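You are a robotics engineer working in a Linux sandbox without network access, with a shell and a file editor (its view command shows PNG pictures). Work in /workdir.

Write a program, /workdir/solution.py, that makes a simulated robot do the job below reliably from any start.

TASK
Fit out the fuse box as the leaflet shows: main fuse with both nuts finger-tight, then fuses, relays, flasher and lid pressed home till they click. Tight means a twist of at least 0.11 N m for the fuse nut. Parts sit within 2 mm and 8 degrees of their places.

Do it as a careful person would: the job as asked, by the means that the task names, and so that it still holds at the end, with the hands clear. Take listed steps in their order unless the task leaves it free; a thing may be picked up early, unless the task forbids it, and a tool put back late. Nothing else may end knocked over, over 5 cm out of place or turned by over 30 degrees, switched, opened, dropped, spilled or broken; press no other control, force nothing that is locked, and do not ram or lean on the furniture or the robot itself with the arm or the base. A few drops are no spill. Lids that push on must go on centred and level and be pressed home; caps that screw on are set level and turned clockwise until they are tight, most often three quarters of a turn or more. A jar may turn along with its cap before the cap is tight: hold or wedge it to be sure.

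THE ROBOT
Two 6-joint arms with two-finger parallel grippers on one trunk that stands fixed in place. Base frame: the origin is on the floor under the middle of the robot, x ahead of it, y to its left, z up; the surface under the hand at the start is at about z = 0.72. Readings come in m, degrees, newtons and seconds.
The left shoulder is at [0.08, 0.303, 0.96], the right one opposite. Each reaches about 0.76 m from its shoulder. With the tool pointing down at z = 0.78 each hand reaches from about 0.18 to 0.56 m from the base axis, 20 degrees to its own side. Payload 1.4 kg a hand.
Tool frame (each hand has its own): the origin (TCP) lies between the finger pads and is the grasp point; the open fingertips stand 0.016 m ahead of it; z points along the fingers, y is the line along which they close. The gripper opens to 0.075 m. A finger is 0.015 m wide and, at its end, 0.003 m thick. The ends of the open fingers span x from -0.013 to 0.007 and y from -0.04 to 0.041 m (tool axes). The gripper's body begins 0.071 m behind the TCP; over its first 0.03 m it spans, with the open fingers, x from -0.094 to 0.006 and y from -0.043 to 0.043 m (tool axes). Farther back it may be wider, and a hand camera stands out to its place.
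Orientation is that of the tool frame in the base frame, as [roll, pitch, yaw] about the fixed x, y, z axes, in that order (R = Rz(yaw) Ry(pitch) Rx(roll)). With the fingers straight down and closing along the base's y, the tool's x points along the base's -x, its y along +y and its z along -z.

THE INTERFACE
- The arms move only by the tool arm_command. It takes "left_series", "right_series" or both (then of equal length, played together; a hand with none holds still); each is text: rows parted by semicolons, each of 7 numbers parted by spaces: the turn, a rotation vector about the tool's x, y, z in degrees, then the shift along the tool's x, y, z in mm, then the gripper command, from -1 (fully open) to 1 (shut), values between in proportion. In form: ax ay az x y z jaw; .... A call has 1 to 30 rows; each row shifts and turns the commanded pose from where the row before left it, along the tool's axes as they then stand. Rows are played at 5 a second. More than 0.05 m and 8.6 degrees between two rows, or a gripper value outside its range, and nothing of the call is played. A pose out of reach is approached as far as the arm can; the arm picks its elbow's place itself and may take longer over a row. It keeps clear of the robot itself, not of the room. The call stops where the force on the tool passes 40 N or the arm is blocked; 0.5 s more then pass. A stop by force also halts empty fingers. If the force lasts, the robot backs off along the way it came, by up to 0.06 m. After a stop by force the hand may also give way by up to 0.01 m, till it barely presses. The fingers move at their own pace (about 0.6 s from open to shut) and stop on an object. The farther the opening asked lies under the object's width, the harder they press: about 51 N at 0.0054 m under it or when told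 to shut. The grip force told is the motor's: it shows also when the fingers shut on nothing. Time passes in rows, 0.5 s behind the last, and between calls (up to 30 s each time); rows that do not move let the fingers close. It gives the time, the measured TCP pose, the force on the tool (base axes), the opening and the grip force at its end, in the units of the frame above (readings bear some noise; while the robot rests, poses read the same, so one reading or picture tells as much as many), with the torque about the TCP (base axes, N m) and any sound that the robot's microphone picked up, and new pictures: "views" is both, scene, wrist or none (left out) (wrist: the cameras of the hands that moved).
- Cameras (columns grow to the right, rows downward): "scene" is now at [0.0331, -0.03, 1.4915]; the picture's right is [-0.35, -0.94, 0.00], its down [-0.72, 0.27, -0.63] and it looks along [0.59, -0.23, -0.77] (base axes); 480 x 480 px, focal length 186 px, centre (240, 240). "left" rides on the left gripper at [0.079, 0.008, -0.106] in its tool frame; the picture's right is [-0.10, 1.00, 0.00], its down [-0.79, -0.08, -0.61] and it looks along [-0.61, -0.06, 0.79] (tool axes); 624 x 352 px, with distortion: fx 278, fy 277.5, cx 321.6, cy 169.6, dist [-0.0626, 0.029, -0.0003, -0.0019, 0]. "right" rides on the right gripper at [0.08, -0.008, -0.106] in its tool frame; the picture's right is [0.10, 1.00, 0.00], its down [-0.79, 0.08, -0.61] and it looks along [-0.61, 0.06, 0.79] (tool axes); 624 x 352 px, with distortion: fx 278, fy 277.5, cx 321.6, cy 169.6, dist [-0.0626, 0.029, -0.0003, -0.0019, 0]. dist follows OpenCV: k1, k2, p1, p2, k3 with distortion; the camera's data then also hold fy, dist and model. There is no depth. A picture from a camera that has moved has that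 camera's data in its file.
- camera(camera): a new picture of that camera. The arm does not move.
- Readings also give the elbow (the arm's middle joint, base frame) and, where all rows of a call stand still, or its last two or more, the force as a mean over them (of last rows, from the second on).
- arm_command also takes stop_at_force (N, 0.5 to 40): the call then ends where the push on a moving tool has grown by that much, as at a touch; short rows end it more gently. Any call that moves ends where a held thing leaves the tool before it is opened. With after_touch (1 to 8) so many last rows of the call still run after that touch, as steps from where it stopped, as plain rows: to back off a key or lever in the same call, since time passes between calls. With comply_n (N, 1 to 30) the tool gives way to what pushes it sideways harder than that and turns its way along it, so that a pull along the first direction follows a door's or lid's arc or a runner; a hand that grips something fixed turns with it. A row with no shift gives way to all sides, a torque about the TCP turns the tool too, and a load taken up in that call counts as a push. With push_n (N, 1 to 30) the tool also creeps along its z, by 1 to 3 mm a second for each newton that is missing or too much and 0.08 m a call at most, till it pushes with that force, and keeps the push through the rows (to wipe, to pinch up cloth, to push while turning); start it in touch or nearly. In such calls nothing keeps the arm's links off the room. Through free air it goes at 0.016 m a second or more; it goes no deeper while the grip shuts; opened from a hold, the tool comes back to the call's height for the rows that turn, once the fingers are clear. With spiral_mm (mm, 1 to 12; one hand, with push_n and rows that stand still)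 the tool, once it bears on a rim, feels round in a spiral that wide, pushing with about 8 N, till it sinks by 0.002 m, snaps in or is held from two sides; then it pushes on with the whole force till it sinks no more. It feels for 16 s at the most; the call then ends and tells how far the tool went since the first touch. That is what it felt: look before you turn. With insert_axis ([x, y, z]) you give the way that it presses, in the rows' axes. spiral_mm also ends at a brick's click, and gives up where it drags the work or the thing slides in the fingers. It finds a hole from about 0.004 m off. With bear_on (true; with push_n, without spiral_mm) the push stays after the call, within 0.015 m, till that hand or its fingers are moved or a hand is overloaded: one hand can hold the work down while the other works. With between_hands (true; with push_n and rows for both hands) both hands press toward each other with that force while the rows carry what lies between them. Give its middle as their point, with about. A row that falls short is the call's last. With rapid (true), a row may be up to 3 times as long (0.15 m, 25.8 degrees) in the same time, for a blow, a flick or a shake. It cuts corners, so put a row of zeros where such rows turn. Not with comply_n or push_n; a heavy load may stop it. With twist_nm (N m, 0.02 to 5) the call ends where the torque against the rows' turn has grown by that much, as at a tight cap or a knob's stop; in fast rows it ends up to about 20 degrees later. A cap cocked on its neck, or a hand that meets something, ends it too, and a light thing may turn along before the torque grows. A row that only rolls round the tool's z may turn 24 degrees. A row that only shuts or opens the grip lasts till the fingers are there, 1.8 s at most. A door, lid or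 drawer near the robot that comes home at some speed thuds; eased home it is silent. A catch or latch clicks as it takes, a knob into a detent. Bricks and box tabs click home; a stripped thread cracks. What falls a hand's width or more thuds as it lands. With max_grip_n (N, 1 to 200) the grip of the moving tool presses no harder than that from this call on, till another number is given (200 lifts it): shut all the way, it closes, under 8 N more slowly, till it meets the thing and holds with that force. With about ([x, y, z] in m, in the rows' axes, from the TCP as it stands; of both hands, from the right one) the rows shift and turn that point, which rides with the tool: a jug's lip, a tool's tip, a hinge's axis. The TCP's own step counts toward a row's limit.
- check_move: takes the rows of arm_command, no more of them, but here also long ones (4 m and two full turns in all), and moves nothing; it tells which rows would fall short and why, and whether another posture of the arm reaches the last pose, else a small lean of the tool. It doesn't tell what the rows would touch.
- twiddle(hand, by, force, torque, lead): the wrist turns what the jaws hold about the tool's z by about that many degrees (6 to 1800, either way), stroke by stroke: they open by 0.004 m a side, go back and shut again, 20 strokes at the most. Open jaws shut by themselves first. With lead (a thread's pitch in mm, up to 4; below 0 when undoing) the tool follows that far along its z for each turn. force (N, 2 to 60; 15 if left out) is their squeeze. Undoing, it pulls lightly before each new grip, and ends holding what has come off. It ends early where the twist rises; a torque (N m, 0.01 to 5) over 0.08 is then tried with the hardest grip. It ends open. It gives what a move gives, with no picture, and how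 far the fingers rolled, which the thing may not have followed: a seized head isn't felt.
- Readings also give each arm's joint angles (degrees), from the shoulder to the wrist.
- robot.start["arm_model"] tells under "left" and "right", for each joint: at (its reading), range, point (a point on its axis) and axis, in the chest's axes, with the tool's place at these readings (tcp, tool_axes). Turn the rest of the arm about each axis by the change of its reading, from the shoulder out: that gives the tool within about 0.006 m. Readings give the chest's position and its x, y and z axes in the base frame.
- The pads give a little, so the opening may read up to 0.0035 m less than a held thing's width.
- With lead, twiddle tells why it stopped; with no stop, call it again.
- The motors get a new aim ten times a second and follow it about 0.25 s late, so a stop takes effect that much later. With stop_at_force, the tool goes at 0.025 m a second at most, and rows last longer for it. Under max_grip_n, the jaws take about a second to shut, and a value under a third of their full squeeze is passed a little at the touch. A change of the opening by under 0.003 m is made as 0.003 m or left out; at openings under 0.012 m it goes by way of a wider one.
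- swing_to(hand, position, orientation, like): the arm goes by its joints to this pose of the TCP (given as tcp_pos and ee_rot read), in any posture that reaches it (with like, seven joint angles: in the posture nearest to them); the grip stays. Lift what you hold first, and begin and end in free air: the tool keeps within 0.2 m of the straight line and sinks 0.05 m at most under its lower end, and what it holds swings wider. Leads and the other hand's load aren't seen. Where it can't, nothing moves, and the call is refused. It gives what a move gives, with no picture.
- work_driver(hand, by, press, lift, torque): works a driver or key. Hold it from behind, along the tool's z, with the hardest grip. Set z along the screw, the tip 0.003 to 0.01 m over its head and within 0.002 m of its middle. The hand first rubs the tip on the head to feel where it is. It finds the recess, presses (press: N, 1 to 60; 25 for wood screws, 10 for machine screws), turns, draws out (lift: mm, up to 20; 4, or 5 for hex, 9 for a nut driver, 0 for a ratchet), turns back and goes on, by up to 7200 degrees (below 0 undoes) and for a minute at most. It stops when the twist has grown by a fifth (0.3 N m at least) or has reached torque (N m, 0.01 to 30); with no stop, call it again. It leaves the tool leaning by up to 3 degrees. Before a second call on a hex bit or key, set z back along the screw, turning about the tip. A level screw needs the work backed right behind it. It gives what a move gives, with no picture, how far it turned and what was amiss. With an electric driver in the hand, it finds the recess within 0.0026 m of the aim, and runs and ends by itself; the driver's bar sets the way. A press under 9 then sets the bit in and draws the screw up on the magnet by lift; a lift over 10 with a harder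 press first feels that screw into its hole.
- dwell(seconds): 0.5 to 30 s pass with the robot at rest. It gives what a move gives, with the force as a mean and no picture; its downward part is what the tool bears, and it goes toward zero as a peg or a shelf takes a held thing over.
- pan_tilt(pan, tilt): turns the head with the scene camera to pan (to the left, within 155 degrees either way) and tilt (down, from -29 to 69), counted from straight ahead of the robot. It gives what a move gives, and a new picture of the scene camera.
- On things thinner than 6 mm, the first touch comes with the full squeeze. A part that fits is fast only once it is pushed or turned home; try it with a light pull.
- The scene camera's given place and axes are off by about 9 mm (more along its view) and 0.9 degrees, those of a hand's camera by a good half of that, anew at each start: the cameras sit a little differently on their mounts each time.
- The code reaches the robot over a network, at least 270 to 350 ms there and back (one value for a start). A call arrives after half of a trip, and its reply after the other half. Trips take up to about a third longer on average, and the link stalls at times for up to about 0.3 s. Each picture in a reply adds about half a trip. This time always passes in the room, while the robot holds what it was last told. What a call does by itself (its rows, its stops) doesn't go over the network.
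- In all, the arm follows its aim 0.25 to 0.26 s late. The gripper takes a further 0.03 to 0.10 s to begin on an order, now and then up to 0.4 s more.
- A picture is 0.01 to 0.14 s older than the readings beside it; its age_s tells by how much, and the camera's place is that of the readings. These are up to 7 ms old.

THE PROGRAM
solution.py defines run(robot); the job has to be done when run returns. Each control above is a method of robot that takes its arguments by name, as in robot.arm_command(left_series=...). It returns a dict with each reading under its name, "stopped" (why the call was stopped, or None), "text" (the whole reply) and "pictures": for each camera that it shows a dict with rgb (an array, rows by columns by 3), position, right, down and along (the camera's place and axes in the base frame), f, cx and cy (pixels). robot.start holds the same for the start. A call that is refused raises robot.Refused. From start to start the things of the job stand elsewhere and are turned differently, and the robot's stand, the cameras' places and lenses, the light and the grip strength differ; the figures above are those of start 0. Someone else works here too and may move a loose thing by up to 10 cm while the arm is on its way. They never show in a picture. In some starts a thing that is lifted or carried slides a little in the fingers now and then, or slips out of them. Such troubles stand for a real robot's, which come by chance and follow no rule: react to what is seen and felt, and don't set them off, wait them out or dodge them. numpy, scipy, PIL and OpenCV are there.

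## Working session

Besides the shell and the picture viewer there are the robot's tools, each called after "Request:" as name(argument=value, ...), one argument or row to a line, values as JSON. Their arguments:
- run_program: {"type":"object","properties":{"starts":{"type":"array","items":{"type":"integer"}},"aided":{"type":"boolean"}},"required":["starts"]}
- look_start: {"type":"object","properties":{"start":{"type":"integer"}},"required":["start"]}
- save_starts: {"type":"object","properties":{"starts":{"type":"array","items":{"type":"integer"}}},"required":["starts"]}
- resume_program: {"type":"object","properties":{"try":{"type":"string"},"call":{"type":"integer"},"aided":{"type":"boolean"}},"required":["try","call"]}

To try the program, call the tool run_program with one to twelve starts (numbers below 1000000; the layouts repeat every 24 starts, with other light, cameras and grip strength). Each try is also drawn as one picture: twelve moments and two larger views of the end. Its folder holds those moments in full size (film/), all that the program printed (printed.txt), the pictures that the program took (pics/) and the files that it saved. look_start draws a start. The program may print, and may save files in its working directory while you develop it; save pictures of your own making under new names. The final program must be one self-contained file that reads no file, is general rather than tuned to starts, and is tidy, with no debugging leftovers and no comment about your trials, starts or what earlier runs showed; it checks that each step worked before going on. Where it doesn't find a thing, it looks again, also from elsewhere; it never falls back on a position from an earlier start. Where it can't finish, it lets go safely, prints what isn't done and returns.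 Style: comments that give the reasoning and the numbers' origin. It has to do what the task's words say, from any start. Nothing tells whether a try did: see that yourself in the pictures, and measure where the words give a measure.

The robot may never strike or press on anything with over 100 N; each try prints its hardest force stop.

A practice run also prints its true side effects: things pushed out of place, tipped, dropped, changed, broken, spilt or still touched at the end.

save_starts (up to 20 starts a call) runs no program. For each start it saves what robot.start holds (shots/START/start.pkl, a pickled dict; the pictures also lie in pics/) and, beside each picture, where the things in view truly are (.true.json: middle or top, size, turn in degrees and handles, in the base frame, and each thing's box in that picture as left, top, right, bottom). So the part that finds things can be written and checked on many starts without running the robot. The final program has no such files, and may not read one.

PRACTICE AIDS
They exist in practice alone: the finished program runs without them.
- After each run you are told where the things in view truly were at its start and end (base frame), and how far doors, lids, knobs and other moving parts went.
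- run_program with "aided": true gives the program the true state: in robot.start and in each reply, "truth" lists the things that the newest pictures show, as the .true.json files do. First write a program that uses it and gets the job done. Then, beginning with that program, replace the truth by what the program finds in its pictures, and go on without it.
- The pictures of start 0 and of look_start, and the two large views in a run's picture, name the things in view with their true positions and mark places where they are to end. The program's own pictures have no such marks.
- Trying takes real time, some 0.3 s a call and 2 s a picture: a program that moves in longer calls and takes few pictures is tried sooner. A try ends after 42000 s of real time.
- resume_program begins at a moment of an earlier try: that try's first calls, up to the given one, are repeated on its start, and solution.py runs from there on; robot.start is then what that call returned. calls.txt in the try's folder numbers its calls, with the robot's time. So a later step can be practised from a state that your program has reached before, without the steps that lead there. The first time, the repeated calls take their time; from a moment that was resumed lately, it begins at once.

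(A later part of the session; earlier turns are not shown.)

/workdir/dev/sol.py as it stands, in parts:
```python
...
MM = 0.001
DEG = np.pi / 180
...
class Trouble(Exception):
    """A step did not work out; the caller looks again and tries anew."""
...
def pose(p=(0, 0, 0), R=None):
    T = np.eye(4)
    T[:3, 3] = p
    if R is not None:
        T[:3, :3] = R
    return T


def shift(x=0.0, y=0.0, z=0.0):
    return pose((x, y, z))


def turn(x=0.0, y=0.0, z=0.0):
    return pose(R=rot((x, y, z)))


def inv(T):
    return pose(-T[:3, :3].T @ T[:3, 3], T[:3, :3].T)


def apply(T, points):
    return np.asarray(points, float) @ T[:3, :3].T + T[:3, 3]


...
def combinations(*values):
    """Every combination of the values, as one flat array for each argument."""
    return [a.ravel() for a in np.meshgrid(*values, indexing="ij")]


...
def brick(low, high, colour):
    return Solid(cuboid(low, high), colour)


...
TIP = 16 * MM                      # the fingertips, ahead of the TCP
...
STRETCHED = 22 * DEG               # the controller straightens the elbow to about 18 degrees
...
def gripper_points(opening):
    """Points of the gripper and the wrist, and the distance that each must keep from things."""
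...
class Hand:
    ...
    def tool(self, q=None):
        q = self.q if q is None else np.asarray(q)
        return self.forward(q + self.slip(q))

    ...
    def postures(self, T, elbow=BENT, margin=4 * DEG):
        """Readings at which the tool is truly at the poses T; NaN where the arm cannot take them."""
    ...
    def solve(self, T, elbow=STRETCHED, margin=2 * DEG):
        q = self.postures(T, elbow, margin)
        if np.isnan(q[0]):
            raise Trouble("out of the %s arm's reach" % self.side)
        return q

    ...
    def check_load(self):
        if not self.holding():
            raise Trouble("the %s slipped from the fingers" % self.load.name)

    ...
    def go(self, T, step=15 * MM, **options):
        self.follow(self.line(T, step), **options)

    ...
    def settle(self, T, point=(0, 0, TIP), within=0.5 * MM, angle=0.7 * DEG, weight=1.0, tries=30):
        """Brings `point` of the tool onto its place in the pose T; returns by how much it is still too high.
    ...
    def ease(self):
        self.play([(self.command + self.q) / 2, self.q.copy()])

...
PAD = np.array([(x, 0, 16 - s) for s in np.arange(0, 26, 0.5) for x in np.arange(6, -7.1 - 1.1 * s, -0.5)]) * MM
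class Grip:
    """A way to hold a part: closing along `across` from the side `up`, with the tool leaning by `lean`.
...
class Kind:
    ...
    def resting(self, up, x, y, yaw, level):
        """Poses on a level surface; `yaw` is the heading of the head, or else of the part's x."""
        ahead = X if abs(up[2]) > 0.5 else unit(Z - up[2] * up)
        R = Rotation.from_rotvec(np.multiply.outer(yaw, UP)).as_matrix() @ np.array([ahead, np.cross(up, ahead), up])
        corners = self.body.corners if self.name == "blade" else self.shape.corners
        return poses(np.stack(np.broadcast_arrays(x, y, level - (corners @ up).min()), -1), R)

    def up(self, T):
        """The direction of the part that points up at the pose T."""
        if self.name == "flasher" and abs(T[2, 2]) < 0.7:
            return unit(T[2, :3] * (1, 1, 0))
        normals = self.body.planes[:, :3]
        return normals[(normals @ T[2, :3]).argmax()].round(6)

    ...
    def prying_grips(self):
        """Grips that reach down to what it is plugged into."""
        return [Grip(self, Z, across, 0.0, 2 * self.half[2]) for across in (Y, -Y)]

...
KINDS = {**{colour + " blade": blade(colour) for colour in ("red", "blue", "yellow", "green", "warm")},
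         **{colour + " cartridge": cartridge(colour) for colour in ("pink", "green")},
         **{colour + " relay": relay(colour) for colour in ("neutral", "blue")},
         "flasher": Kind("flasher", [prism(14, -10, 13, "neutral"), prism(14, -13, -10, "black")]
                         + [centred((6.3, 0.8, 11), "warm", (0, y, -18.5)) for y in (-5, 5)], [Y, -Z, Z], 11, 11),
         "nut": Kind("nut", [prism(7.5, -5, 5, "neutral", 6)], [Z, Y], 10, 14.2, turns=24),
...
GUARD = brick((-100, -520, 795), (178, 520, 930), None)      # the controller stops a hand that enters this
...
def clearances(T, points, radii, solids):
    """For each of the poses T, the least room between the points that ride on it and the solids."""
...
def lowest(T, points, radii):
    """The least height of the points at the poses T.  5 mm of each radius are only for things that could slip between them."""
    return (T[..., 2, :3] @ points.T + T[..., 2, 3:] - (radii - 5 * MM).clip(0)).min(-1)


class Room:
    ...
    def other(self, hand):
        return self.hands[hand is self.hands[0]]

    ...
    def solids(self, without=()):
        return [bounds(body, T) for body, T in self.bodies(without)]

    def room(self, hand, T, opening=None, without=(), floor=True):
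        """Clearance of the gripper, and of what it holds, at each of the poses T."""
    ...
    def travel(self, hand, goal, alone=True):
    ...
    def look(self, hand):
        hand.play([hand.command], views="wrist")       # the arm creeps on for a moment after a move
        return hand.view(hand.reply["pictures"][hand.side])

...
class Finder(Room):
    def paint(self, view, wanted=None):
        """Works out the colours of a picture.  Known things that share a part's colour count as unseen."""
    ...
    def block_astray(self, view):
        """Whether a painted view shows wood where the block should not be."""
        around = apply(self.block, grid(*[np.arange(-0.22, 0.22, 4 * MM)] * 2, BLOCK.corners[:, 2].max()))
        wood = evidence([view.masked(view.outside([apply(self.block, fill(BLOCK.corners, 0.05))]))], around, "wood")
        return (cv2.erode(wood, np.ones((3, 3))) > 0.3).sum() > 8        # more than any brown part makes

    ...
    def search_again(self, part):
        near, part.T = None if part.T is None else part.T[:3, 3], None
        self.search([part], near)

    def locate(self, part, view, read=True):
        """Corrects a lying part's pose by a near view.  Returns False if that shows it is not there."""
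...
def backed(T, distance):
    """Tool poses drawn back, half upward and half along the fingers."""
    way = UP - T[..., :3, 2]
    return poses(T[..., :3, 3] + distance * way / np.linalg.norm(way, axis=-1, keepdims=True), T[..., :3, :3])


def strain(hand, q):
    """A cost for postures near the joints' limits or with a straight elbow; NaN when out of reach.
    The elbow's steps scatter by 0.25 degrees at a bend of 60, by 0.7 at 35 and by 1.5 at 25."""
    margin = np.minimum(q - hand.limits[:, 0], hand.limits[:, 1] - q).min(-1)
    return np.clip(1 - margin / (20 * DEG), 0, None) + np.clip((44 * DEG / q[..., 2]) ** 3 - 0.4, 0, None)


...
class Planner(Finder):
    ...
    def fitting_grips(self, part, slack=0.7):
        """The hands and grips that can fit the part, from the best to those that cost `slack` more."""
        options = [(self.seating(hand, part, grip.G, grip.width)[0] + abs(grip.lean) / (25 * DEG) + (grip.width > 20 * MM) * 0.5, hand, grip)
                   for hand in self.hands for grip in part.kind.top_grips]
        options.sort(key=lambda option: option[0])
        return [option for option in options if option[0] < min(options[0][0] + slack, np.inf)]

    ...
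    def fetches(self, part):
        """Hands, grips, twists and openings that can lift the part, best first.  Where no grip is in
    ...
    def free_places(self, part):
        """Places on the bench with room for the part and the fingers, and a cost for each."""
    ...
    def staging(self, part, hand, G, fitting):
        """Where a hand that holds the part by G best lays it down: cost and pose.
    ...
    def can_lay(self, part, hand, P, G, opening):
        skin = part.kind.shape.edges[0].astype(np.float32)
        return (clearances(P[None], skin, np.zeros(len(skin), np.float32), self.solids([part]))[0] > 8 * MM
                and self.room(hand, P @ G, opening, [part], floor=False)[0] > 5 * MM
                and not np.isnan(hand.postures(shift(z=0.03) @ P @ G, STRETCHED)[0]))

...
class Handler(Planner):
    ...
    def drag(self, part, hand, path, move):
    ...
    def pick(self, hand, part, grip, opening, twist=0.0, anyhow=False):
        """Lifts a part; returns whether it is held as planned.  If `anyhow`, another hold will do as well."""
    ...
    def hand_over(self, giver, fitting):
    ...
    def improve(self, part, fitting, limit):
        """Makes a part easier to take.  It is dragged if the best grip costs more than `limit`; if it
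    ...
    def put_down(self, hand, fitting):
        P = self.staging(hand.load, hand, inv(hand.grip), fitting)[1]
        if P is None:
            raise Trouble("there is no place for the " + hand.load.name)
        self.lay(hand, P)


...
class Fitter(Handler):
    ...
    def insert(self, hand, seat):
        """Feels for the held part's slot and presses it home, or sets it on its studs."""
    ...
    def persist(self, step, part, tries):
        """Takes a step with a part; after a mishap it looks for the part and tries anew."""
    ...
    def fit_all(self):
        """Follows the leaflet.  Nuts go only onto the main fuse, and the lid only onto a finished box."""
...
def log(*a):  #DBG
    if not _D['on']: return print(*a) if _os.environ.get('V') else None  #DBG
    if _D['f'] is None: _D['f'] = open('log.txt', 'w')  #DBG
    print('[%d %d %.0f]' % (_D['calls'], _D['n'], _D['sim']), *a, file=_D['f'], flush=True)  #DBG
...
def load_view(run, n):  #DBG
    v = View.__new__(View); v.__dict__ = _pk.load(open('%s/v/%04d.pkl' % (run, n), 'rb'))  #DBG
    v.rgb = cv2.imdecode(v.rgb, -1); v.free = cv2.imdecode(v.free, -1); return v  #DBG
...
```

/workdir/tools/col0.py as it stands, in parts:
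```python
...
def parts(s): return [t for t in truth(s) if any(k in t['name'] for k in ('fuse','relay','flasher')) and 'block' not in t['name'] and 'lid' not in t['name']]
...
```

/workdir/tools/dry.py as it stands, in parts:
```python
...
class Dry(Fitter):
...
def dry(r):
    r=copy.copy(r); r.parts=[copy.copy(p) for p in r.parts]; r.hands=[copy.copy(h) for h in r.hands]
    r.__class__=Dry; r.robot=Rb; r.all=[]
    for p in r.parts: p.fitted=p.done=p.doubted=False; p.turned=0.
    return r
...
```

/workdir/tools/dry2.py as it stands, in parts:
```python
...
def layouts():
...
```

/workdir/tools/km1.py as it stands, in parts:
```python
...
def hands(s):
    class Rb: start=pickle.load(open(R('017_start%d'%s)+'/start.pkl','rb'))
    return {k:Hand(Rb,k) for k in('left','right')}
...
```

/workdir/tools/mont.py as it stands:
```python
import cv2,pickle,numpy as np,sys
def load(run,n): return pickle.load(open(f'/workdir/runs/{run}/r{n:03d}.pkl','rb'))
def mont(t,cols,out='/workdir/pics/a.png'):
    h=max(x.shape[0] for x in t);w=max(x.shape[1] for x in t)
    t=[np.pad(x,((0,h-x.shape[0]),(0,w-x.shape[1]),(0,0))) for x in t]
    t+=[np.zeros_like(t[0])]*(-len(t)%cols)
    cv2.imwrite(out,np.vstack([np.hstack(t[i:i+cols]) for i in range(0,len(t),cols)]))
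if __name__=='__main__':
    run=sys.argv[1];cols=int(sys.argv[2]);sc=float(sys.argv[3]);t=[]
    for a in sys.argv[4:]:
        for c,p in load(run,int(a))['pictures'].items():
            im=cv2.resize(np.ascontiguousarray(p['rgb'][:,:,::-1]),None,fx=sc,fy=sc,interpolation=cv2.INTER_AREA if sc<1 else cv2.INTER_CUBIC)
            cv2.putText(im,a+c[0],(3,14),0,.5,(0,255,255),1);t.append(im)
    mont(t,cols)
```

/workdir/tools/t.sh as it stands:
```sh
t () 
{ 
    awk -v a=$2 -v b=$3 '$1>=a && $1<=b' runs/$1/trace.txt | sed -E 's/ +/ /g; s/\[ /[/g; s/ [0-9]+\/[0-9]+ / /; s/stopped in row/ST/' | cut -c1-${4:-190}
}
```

View /workdir/pics/a.png

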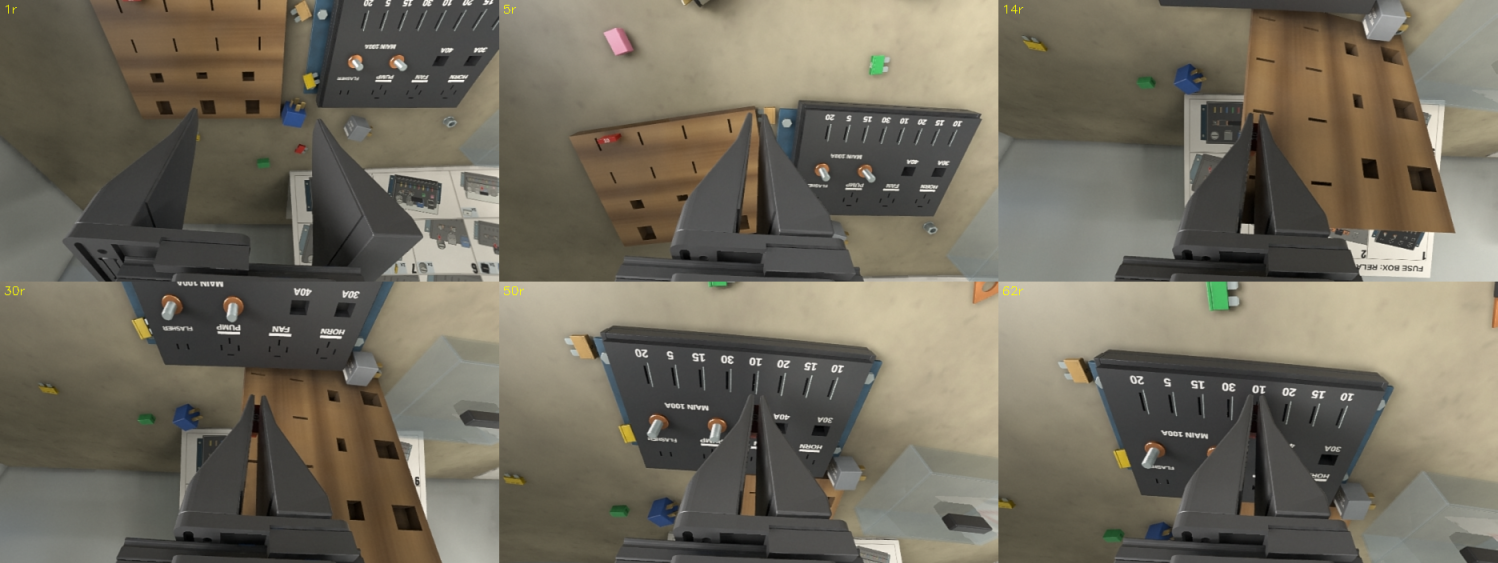

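```bash
cd /workdir && tools/ed <<'E'
sub('s3k','''        """Grips that reach down to what it is plugged into."""
        return [Grip(self, Z, across, 0.0, 2 * self.half[2]) for across in (Y, -Y)]
''','''        """Grips that reach down to what it is plugged into, with the fingertips beyond its end."""
        return [Grip(self, Z, across, 0.0, 2 * self.half[2], self.half[2] - self.half[0] - 12 * MM) for across in (Y, -Y)]
''')
cut('s8','    def approach(self','    def drag(self','''    def check_place(self, hand, part, read):
        view = self.look(hand)
        if (not self.locate(part, view, read) or self.block_astray(view)) and not part.doubted:
            part.doubted = True        # if it is found here again, it was only glare
            raise Trouble("the %s or the block is not where it was" % part.name)

    def approach(self, hand, part, G):
        """Brings the hand to 35 mm from the pose G in the part's frame, and makes sure that the part is there."""
        self.travel(hand, hand.solve(backed(part.T @ G, 0.035)))
        self.check_place(hand, part, True)

    def close_in(self, hand, part, G):
        """A move ends some millimetres off, so the fingers are set right before they pass the part's top."""
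        depth = apply(part.T, part.kind.body.corners)[:, 2].max() - apply(part.T @ G, PAD)[:, 2].min()
        above = backed(part.T @ G, np.clip(depth + 5 * MM, 8 * MM, 30 * MM))
        hand.go(above)
        hand.settle(above, within=1.5 * MM, tries=12)
        self.check_place(hand, part, False)
        if depth > 8 * MM:
            hand.go(backed(part.T @ G, 4 * MM), 5 * MM)

''')
sub('s8','''        """Lifts a part; returns whether it is held as planned.  If `anyhow`, another hold will do as well."""''',
'''        """Lifts a part, unless it lies otherwise than it seemed.  Returns whether it is held as planned.
        If `anyhow`, another hold will do as well."""''',
'''            raise Trouble("the %s lies otherwise than it seemed" % part.name)
''','''            log('OTHERWISE')  #DBG
            return False
''','''        for angle in (8, 16, 24):
''','''        for angle in (10, 20, 30, 40):        # its pins reach 10 mm deep, 14 mm from the pivot
''','''        hand.ease()

    def lay(''','''        hand.ease()
        rocked = hand.tool()
        hand.go(shift(z=0.025) @ rocked)
        view = self.look(hand)
        self.paint(view)
        if self.block_astray(view):
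            hand.go(rocked)
            hand.load = None
            raise Trouble("the block came up as well")

    def lay(''','''        self.put_down(hand, fitting)
        if not planned or twist or part.T[2, :3] @ grip.up < 0.97:        # it may have turned or toppled
            self.search_again(part)
''','''        if hand.load is not None:
            self.put_down(hand, fitting)
            if not planned or twist or part.T[2, :3] @ grip.up < 0.97:        # it may have turned or toppled
                self.search_again(part)
''','''            if way is not None:
                hand, grip, opening = way
                self.pick(hand, part, grip, opening)
                if grip.up[2] > 0.5:
                    return hand
                self.hand_over(hand, self.fitting_grips(part, slack + 0.5))
                return self.other(hand)
            self.improve(part, fitting, limit)
''','''            if way is None:
                self.improve(part, fitting, limit)
                continue
            hand, grip, opening = way
            if self.pick(hand, part, grip, opening):
                return hand if grip.up[2] > 0.5 else self.hand_over(hand, self.fitting_grips(part, slack + 0.5))
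''','''        taker.check_load()
''','''        taker.check_load()
        return taker
''')
E
python3 - <<'E'
import sys; sys.path.insert(0,'/workdir/tools')
from off import *
for g in KINDS['red blade'].prying_grips(): print(inv(g.G)[:3,3]/MM, g.touch)
E
tools/l 047_start43 515 679 'checkpoint|box \[|settled|faces|print' 130 | grep -E "DROP|pink|TROUBLE"; tools/l 047_start25 40 200 'checkpoint|box \[|settled|faces|print' 130 | grep -E "DROP|neutral relay|TROUBLE|FOUND"; tools/vv 047_start43 3 117 118 119 047_start25:5 047_start25:6 047_start25:7;  python3 - <<'E'
import cv2
a=cv2.imread('/workdir/pics/a.png'); cv2.imwrite('/workdir/pics/a.png',cv2.resize(a,None,fx=.8,fy=.8,interpolation=cv2.INTER_AREA))
E
```

```text
[-15.55   0.     9.85] True
[-15.55   0.     9.85] True
[520 116 1108] DROP 30 A cartridge [0.33 0.08 0.84]
[523 116 1113] TROUBLE the 30 A cartridge slipped from the fingers 
[44 4 91] DROP horn relay [0.31 -0.1 0.86]
[47 4 96] TROUBLE the horn relay slipped from the fingers 
[143 34 279] cand neutral relay 0.67 [122.16 51.91 -14.54] True
[143 34 279] cand neutral relay 0.44 [-278.22 -293.77 -14.68] False
[143 34 279] cand neutral relay 0.32 [-117.64 -134.77 -14.28] False
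[143 34 279] cand neutral relay 0.32 [4.37 162.21 -14.32] False
[143 34 279] cand neutral relay 0.17 [-345.37 115.83 -14.22] False
[199 52 415] cand neutral relay 0.44 [-278.11 -294.69 -14.28] True
[199 52 415] cand neutral relay 0.36 [-2.66 166.23 -14.41] False
[199 52 415] cand neutral relay 0.25 [-119.42 -135.96 -14.48] False
```

View /workdir/pics/a.png

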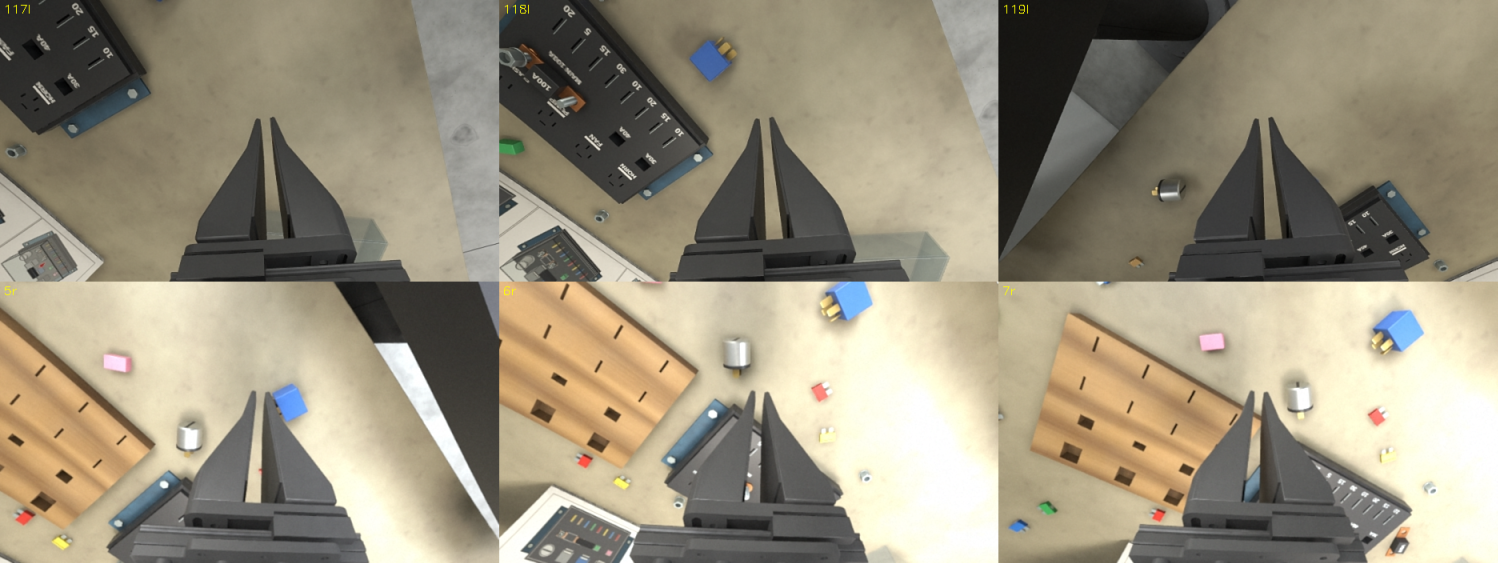

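```bash
cd /workdir && ls runs/047_start43/film | tail -3; python3 - <<'E'
import cv2,glob
F=sorted(glob.glob('/workdir/runs/047_start43/film/*'))
a=cv2.imread('/workdir/runs/047_start43/film.png'); print(a.shape); h=a.shape[0]; cv2.imwrite('/workdir/pics/b.png',a[int(h*.6):])
E
```

```text
09_1007s.png
10_1182s.png
11_1447s.png
(1000, 1280, 3)
```

View /workdir/pics/b.png

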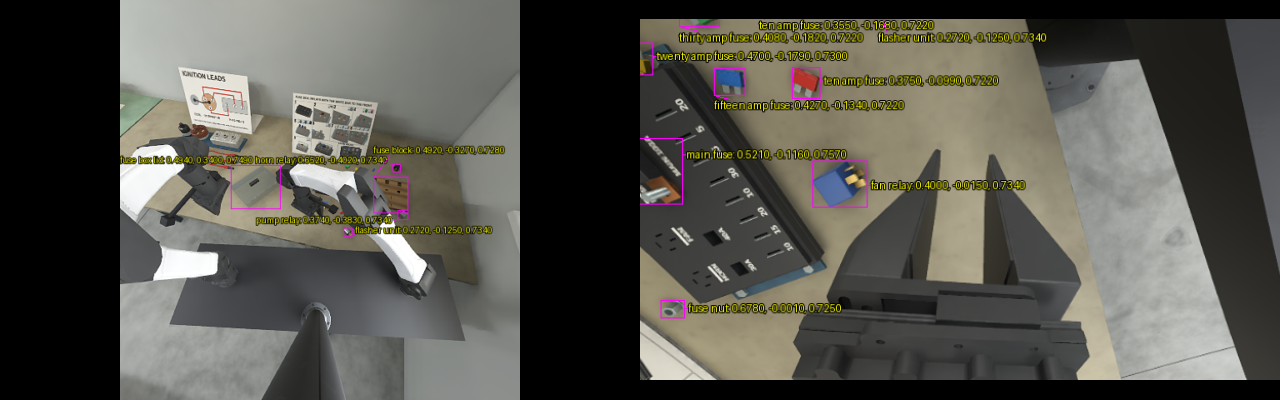

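```bash
cd /workdir && python3 - <<'E'
import sys; sys.path.insert(0,'/workdir/tools')
from off import *
for n in range(116,175):
    try: v=load_view('/workdir/runs/047_start43',n)
    except Exception: break
    r,g,b=np.moveaxis(v.rgb.astype(int),-1,0); m=(r>g*1.3)&(b>g*1.05)&(r>70)&(g>r*.45)
    if m.sum()>15:
        y,x=np.argwhere(m).mean(0); print(n,v.side,m.sum(),int(x),int(y),v.T[:3,3],end='; ')
E
grep MEET runs/047_start43/log.txt; source tools/t.sh; t 047_start43 520 524 150
```

```text
116 left 1091 327 137 [0.39 0.03 0.86]; 143 right 16 468 81 [ 0.54 -0.15  0.97]; 144 right 17 393 15 [ 0.59 -0.17  0.95]; 146 right 35 453 78 [0.56 0.02 0.92]; 147 right 22 457 112 [0.55 0.02 0.87]; 148 right 35 413 146 [ 0.55 -0.07  0.84]; 149 right 17 166 89 [ 0.63 -0.26  0.87]; [517 116 1093] MEET [0.33 0.06 0.84] [-0.24 -0.84 -0.49] [ 0.14  0.85 -0.51] [0. 1. 0.] 30
520 1107.9 rebase l tip [324.96 63.28 832.76] q [10.68 41.97 115.41 36.79 29.62 89.59] F [0.7 -0.2 -0.4] M [-0.01 0.01 0.04] op 0.0129 59.9 
521 1109.5 send l tip [324.8 63.17 832.72] q [10.71 41.98 115.41 36.81 29.62 89.59] F [0.39 0.14 0.14] M [-0.01 0. -0.02] op 0.025 0.1 heard: thud, th
522 1111.4 send l tip [324.8 63.17 832.72] q [10.71 41.98 115.41 36.81 29.62 89.59] F [-0.08 0.11 -0.27] M [0.03 0.02 -0.03] op 0.025 0.0 
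523 1113.3 send l tip [324.8 63.17 832.72] q [10.71 41.98 115.41 36.81 29.62 89.59] F [0.01 -0.27 0.2 ] M [0.01 -0.01 -0.02] op 0.0 45.6 
524 1114.3 send l tip [324.8 63.17 832.72] q [10.71 41.98 115.41 36.81 29.62 89.59] F [-0.4 0.2 0.5] M [-0.03 0.02 -0.02] op 0.0 45.7 
```

```bash
cd /workdir && tools/ed <<'E'
sub('s5','''GUARD = brick((-100, -520, 795), (178, 520, 930), None)      # the controller stops a hand that enters this
''','''GUARDS = [brick((-100, -520, 795), (x, 520, z), None) for x, z in ((178, 852), (138, 930))]      # the controller keeps the hands out
''','[(GUARD, np.eye(4))]','[(body, np.eye(4)) for body in GUARDS]')
sub('s3k','(0, 15, 30, 40, 50, -20, -40)','(0, 15, 30, 40, 50, -20, -37)')
E
grep -n GUARD src/*.py tools/*.py | cut -c1-80; cat > /tmp/d.py <<'E'
import sys; sys.path.insert(0,'/workdir/tools')
from dry2 import *
S=layouts()
r=dry(S[18])
for k in (0,2):
    p=r.parts[k]; print([(round(c,1),round(g.lean/DEG),round(t/DEG),round(g.depth/MM)) for c,h,g,t,o in r.fetches(p)][:5])
    r.persist(r.fit,p,2)
print(r.all)
E
python3 /tmp/d.py; tools/l 047_start27 250 400 'checkpoint|box \[|cand|faces|settled' 130 | cut -d' ' -f1,4- | grep -v locate; tools/l 047_start43 180 330 'checkpoint|box \[|cand|faces|settled' 130 | cut -d' ' -f1,4- | grep -v locate;  tools/sv 7 047_start27:68:92 047_start43:33:52
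```

```text
src/s5_room.py:6:GUARDS = [brick((-100, -520, 795), (x, 520, z), None) for x, z 
src/s5_room.py:62:        return bodies + [(body, np.eye(4)) for body in GUARDS]
[(np.float64(1.2), 0, 0, 8), (np.float64(1.2), 15, 0, 9), (np.float64(1.3), 0, 0, 9), (np.float64(1.4), 15, 0, 8), (np.float64(1.7), 30, 0, 9)]
[]
[(0, 'fit', ['l15', 'lay1', 'l0']), (2, 'fit', ['(17)l0', '!!there is no place for the lid', '!!there is no place for the lid', '!!there is no place for the lid', '!!there is no place for the lid', '!!there is no place for the lid', '37s'])]
[250 TROUBLE the right nut slipped from the fingers 
[266 FOUND right nut 0.64 [0.25 -0.02 0.73] [-0 1 -0]
[266 PICK right nut right [0 1 -0] [-1 0 0] 50 0 0.0110 0.0310
[279 shut right 0.0157 0.0150
[280 LAY right nut [0.36 -0.06 0.73] [0 -0 1]
[303 FOUND right nut 0.60 [0.37 -0.06 0.73] [-0 1 0]
[303 PICK right nut left [0 1 -0] [0 0 1] 40 0 0.0110 0.0260
[320 shut left 0.012 0.0100
[321 LAY right nut [0.32 0 0.73] [0.87 0.5 -0 ]
[350 FOUND right nut 0.59 [0.32 0.01 0.73] [-0 1 -0]
[350 PICK right nut right [0 1 -0] [-1 0 0] 40 0 0.0110 0.0310
[362 shut right 0.0138 0.0150
[363 LAY right nut [0.28 0.12 0.75] [0 -0 1]
[386 FOUND right nut 0.62 [0.26 0.12 0.73] [-0 1 -0]
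[386 PICK right nut right [0 1 -0] [0 0 1] 30 0 0.0110 0.0260
[180 TROUBLE the right nut slipped from the fingers 
[276 print pink 0.060 0.060
[276 print green 0.012 0.060
```

View /workdir/pics/a.png

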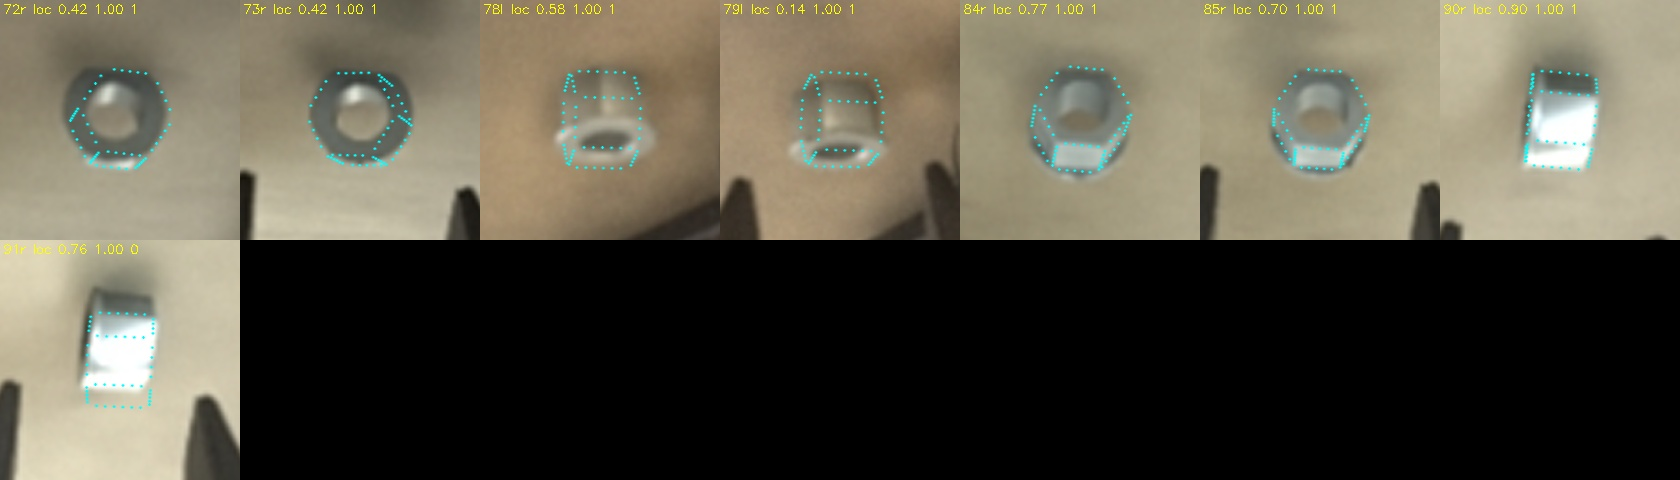

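```bash
cd /workdir && cat > /tmp/e.py <<'E'
import sys; sys.path.insert(0,'/workdir/tools')
from dry2 import *
S=layouts()
r=dry(S[18])
p=r.parts[2]; h=r.hands[0]
pts,rad=gripper_points(0.025)
for lean in (-33,-37,-40,-43):
 for depth in (.007,.01):
  for yaw in (-15,15):
    g=Grip(p.kind,Z,Y,lean*DEG,depth)
    T=pose(p.T[:3,3])@turn(z=yaw*DEG)@g.G; T=backed(T,1.5*MM); q=h.postures(T,STRETCHED)
    per=[clearances(T[None],pts,rad,[s])[0] for s in r.solids([p])]; k=int(np.argmin(per))
    print(lean,depth,yaw,'%.1f'%(per[k]/MM),k,len(per),apply(T,(.086,0,-.114))/MM,apply(T,(0,0,TIP))/MM,'floor %.1f'%((lowest(T,pts,rad)-r.bench)/MM))
E
python3 /tmp/e.py
```

```text
-33 0.007 -15 -8.0 67 68 [153.99 354.71 884.11] [155.26 354.37 728.25] floor 4.4
-33 0.007 15 -8.0 67 68 [153.99 345.98 884.11] [155.26 346.32 728.25] floor 4.4
-33 0.01 -15 -8.8 67 68 [153.24 354.92 881.11] [154.51 354.57 725.25] floor 1.4
-33 0.01 15 -8.8 67 68 [153.24 345.78 881.11] [154.51 346.12 725.25] floor 1.4
-37 0.007 -15 -2.8 66 68 [161.88 352.6  884.21] [152.65 355.07 728.63] floor 4.4
-37 0.007 15 -3.2 65 68 [161.88 348.1  884.21] [152.65 345.62 728.63] floor 4.4
-37 0.01 -15 -0.7 66 68 [162.69 352.38 881.21] [153.46 354.86 725.63] floor 1.4
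-37 0.01 15 -3.9 65 68 [162.69 348.31 881.21] [153.46 345.84 725.63] floor 1.4
-40 0.007 -15 0.0 66 68 [168.73 350.76 883.77] [151.65 355.34 728.91] floor 2.9
-40 0.007 15 -3.1 65 68 [168.73 349.93 883.77] [151.65 345.35 728.91] floor 2.9
-40 0.01 -15 2.7 66 68 [170.04 350.41 880.77] [152.96 354.99 725.91] floor -0.1
-40 0.01 15 -4.2 65 68 [170.04 350.28 880.77] [152.96 345.71 725.91] floor -0.1
-43 0.007 -15 2.8 66 68 [175.69 348.9  883.39] [150.81 355.57 729.66] floor -2.5
-43 0.007 15 -2.9 65 68 [175.69 351.8  883.39] [150.81 345.13 729.66] floor -2.5
-43 0.01 -15 4.4 66 68 [177.29 348.47 880.39] [152.4  355.14 726.66] floor -5.5
-43 0.01 15 -4.3 65 68 [177.29 352.22 880.39] [152.4  345.56 726.66] floor -5.5
```

```bash
cd /workdir && tools/ed <<'E'
sub('s3k','along = -touching.mean() if out is None','along = -max(touching.mean(), touching.max() - 12.5 * MM) if out is None',
'''        self.T = None           # where it was last seen
''','''        self.T = self.source = None        # where it was last seen, and where it was last lifted from
''')
sub('s8','''        _, hand, grip, opening, twist = min(options, key=lambda option: option[0])
''','''        cost, hand, grip, opening, twist = min(options, key=lambda option: option[0])
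        if cost == np.inf:
            raise Trouble("there is no place for the " + part.name)
''','''hand.load, hand.grip, part.doubted = part, inv(grip.G), False''','''hand.load, hand.grip, part.source, part.doubted = part, inv(grip.G), part.T, False''',
'''        if P is None:
            raise Trouble("there is no place for the " + hand.load.name)
        self.lay(hand, P)''','''        if P is None and not hand.load.kind.flat:
            raise Trouble("there is no place for the " + hand.load.name)
        self.lay(hand, hand.load.source if P is None else P)''')
E
python3 /tmp/d.py; cat > tools/dryall.py <<'E'
import sys; sys.path.insert(0,'/workdir/tools')
from dry2 import *
S=layouts()
for s in sorted(S)[int(sys.argv[1])::2]:
    r=dry(S[s]); t=time.time()
    for p in r.parts:
        if p.T is None: p.done=True
    Dry.screw=lambda s,p: setattr(p,'T',s.box@p.seat)
    r.fit_all()
    print(s,'%.0fs'%(time.time()-t),[p.name for p in r.parts if not p.done][:3],'; '.join('%s%d %s'%(n[0]*(n!='fit'),k,' '.join(st)) for k,n,st in r.all if len(st)>3 or any(x[0] in '!dS(' for x in st))[:200],flush=True)
E
(timeout 570 python3 tools/dryall.py 0 > /tmp/a.txt 2>&1 & timeout 570 python3 tools/dryall.py 1 > /tmp/b.txt 2>&1; wait); cat /tmp/a.txt /tmp/b.txt
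```

```text
[(np.float64(1.2), 0, 0, 8), (np.float64(1.2), 15, 0, 9), (np.float64(1.3), 0, 0, 9), (np.float64(1.4), 15, 0, 8), (np.float64(1.7), 30, 0, 9)]
[(np.float64(2.0), -37, -12, 10), (np.float64(2.9), -37, -12, 7)]
[(0, 'fit', ['l15', 'lay1', 'l0']), (2, 'fit', ['!!there is no place for the right nut', '!!there is no place for the right nut'])]
Still running in the background as job /tmp/bash_jobs.1000/788c7ef35077 (pid 28700).
```

```bash
cd /workdir && sleep 15; cat /tmp/a.txt /tmp/b.txt; cat > /tmp/e.py <<'E'
import sys; sys.path.insert(0,'/workdir/tools')
from dry2 import *
S=layouts()
r=dry(S[18])
r.persist(r.fit,r.parts[0],2)
p=r.parts[2]; c,h,g,t,o=r.fetches(p)[0]; G=g.G
print([p.kind.up(turn(y=(180 + lean) * DEG) @ inv(G)) for lean in (-8, 8)])
pl,cr=r.free_places(p); print(pl.min(0),pl.max(0))
k, yaw = combinations(np.arange(len(pl)), np.arange(0, 360, 15) * DEG)
P=p.kind.resting(Z,pl[k,0],pl[k,1],yaw,r.bench); s=strain(h,h.postures(P@G,STRETCHED+8*DEG)); print((s<9).sum())
P=P[s<9]; print([r.can_lay(p,h,x,G,.025) for x in P[::20]], r.room(h,P[::20]@G,.025,[p],floor=False))
print(r.staging(p,h,G,r.fitting_grips(p)))
E
python3 /tmp/e.py
```

```text
0 53s [] g4 drag75; g5 drag95; g13 drag55 drag90 16s; g15 drag85; g16 drag45
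2 37s [] g16 drag15 r30 lay0
4 35s [] 
7 100s [] g13 drag100 61s
10 165s [] g14 drag15 drag10 132s
12 23s [] g4 drag85; g6 drag100; g7 drag90
14 39s [] g3 drag30
16 39s [] 
1 35s [] g13 drag45; g14 drag90
3 40s [] 
5 49s [] g1 (17)l30 lay1 20s
9 42s [] g15 drag80; 9 r40 lay0 l-20 lay0 r0
11 97s [] g13 drag85; g14 drag100; g16 drag75 r40t38 lay0; 12 drag50 r12 49s
13 36s [] 
15 37s [] 
18 92s ['right nut', 'lid'] g4 drag70; g9 drag45 drag55 29s; g16 drag100; 2 !!there is no place for the right nut !!there is no place for the right nut; 2 l-37t-12 !!no clear way for the left arm l-37t-12 !!no clear way for the 
20 49s [] g16 drag65 l40 lay0
Traceback (most recent call last):
  File "/workdir/tools/dryall.py", line 9, in <module>
    r.fit_all()
    ~~~~~~~~~^^
  File "/workdir/dev/sol.py", line 2544, in fit_all
    self.persist(self.fit, part, 5)
    ~~~~~~~~~~~~^^^^^^^^^^^^^^^^^^^
  File "/workdir/tools/dry.py", line 34, in persist
    s.story,s.now,t=[],p,time.time(); sol.say=lambda e:s.story.append('!!%s'%(e if isinstance(e,Trouble) else __import__('traceback').format_exc())); Fitter.persist(s,step,p,min(n,2))
                                                                                                                                                      ~~~~~~~~~~~~~~^^^^^^^^^^^^^^^^^^^
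  File "/workdir/dev/sol.py", line 2487, in persist
    return step(part)
  File "/workdir/dev/sol.py", line 2516, in fit
    self.place(self.bring(part))
               ~~~~~~~~~~^^^^^^
  File "/workdir/dev/sol.py", line 2242, in bring
    self.improve(part, fitting, limit)
    ~~~~~~~~~~~~^^^^^^^^^^^^^^^^^^^^^^
  File "/workdir/dev/sol.py", line 2226, in improve
    return self.move(part, fetches, fitting)
           ~~~~~~~~~^^^^^^^^^^^^^^^^^^^^^^^^
  File "/workdir/dev/sol.py", line 2212, in move
    planned = self.pick(hand, part, grip, opening, twist, anyhow=True)
  File "/workdir/tools/dry.py", line 30, in pick
    def pick(s,h,p,g,o,twist=0.,anyhow=False): s.story.append('%s%s%.0f%s'%('' if p is s.now else '(%d)'%s.parts.index(p),h.side[0],g.lean/DEG,'t%.0f'%(twist/DEG) if twist else '')); return Fitter.pick(s,h,p,g,o,twist,anyhow)
                                                                                                                                                                                              ~~~~~~~~~~~^^^^^^^^^^^^^^^^^^^^^^^^
  File "/workdir/dev/sol.py", line 2137, in pick
    self.pry(hand)
    ~~~~~~~~^^^^^^
  File "/workdir/dev/sol.py", line 2154, in pry
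    self.paint(view)
    ~~~~~~~~~~^^^^^^
  File "/workdir/dev/sol.py", line 1503, in paint
    view.free = view.free * clear_of(np.eye(4), PLATE) * (1 - clear_of(self.box, BENCH))
                ^^^^^^^^^
AttributeError: 'NoneType' object has no attribute 'free'
[array([ 0., -0.,  1.]), array([ 0., -0.,  1.])]
[ 0.26 -0.22  0.72] [0.46 0.2  0.72]
441
[np.False_, np.False_, np.False_, np.False_, np.False_, np.False_, np.False_, np.False_, np.False_, np.False_, np.False_, np.False_, np.False_, np.False_, np.False_, np.False_, np.False_, np.False_, np.False_, np.False_, np.False_, np.False_, np.False_] [-0.02 -0.01 -0.05 -0.   -0.08 -0.07 -0.03 -0.02 -0.02 -0.01 -0.02 -0.   -0.04 -0.02 -0.02 -0.02 -0.02 -0.   -0.02  0.   -0.02 -0.01 -0.  ]
(inf, None)
```

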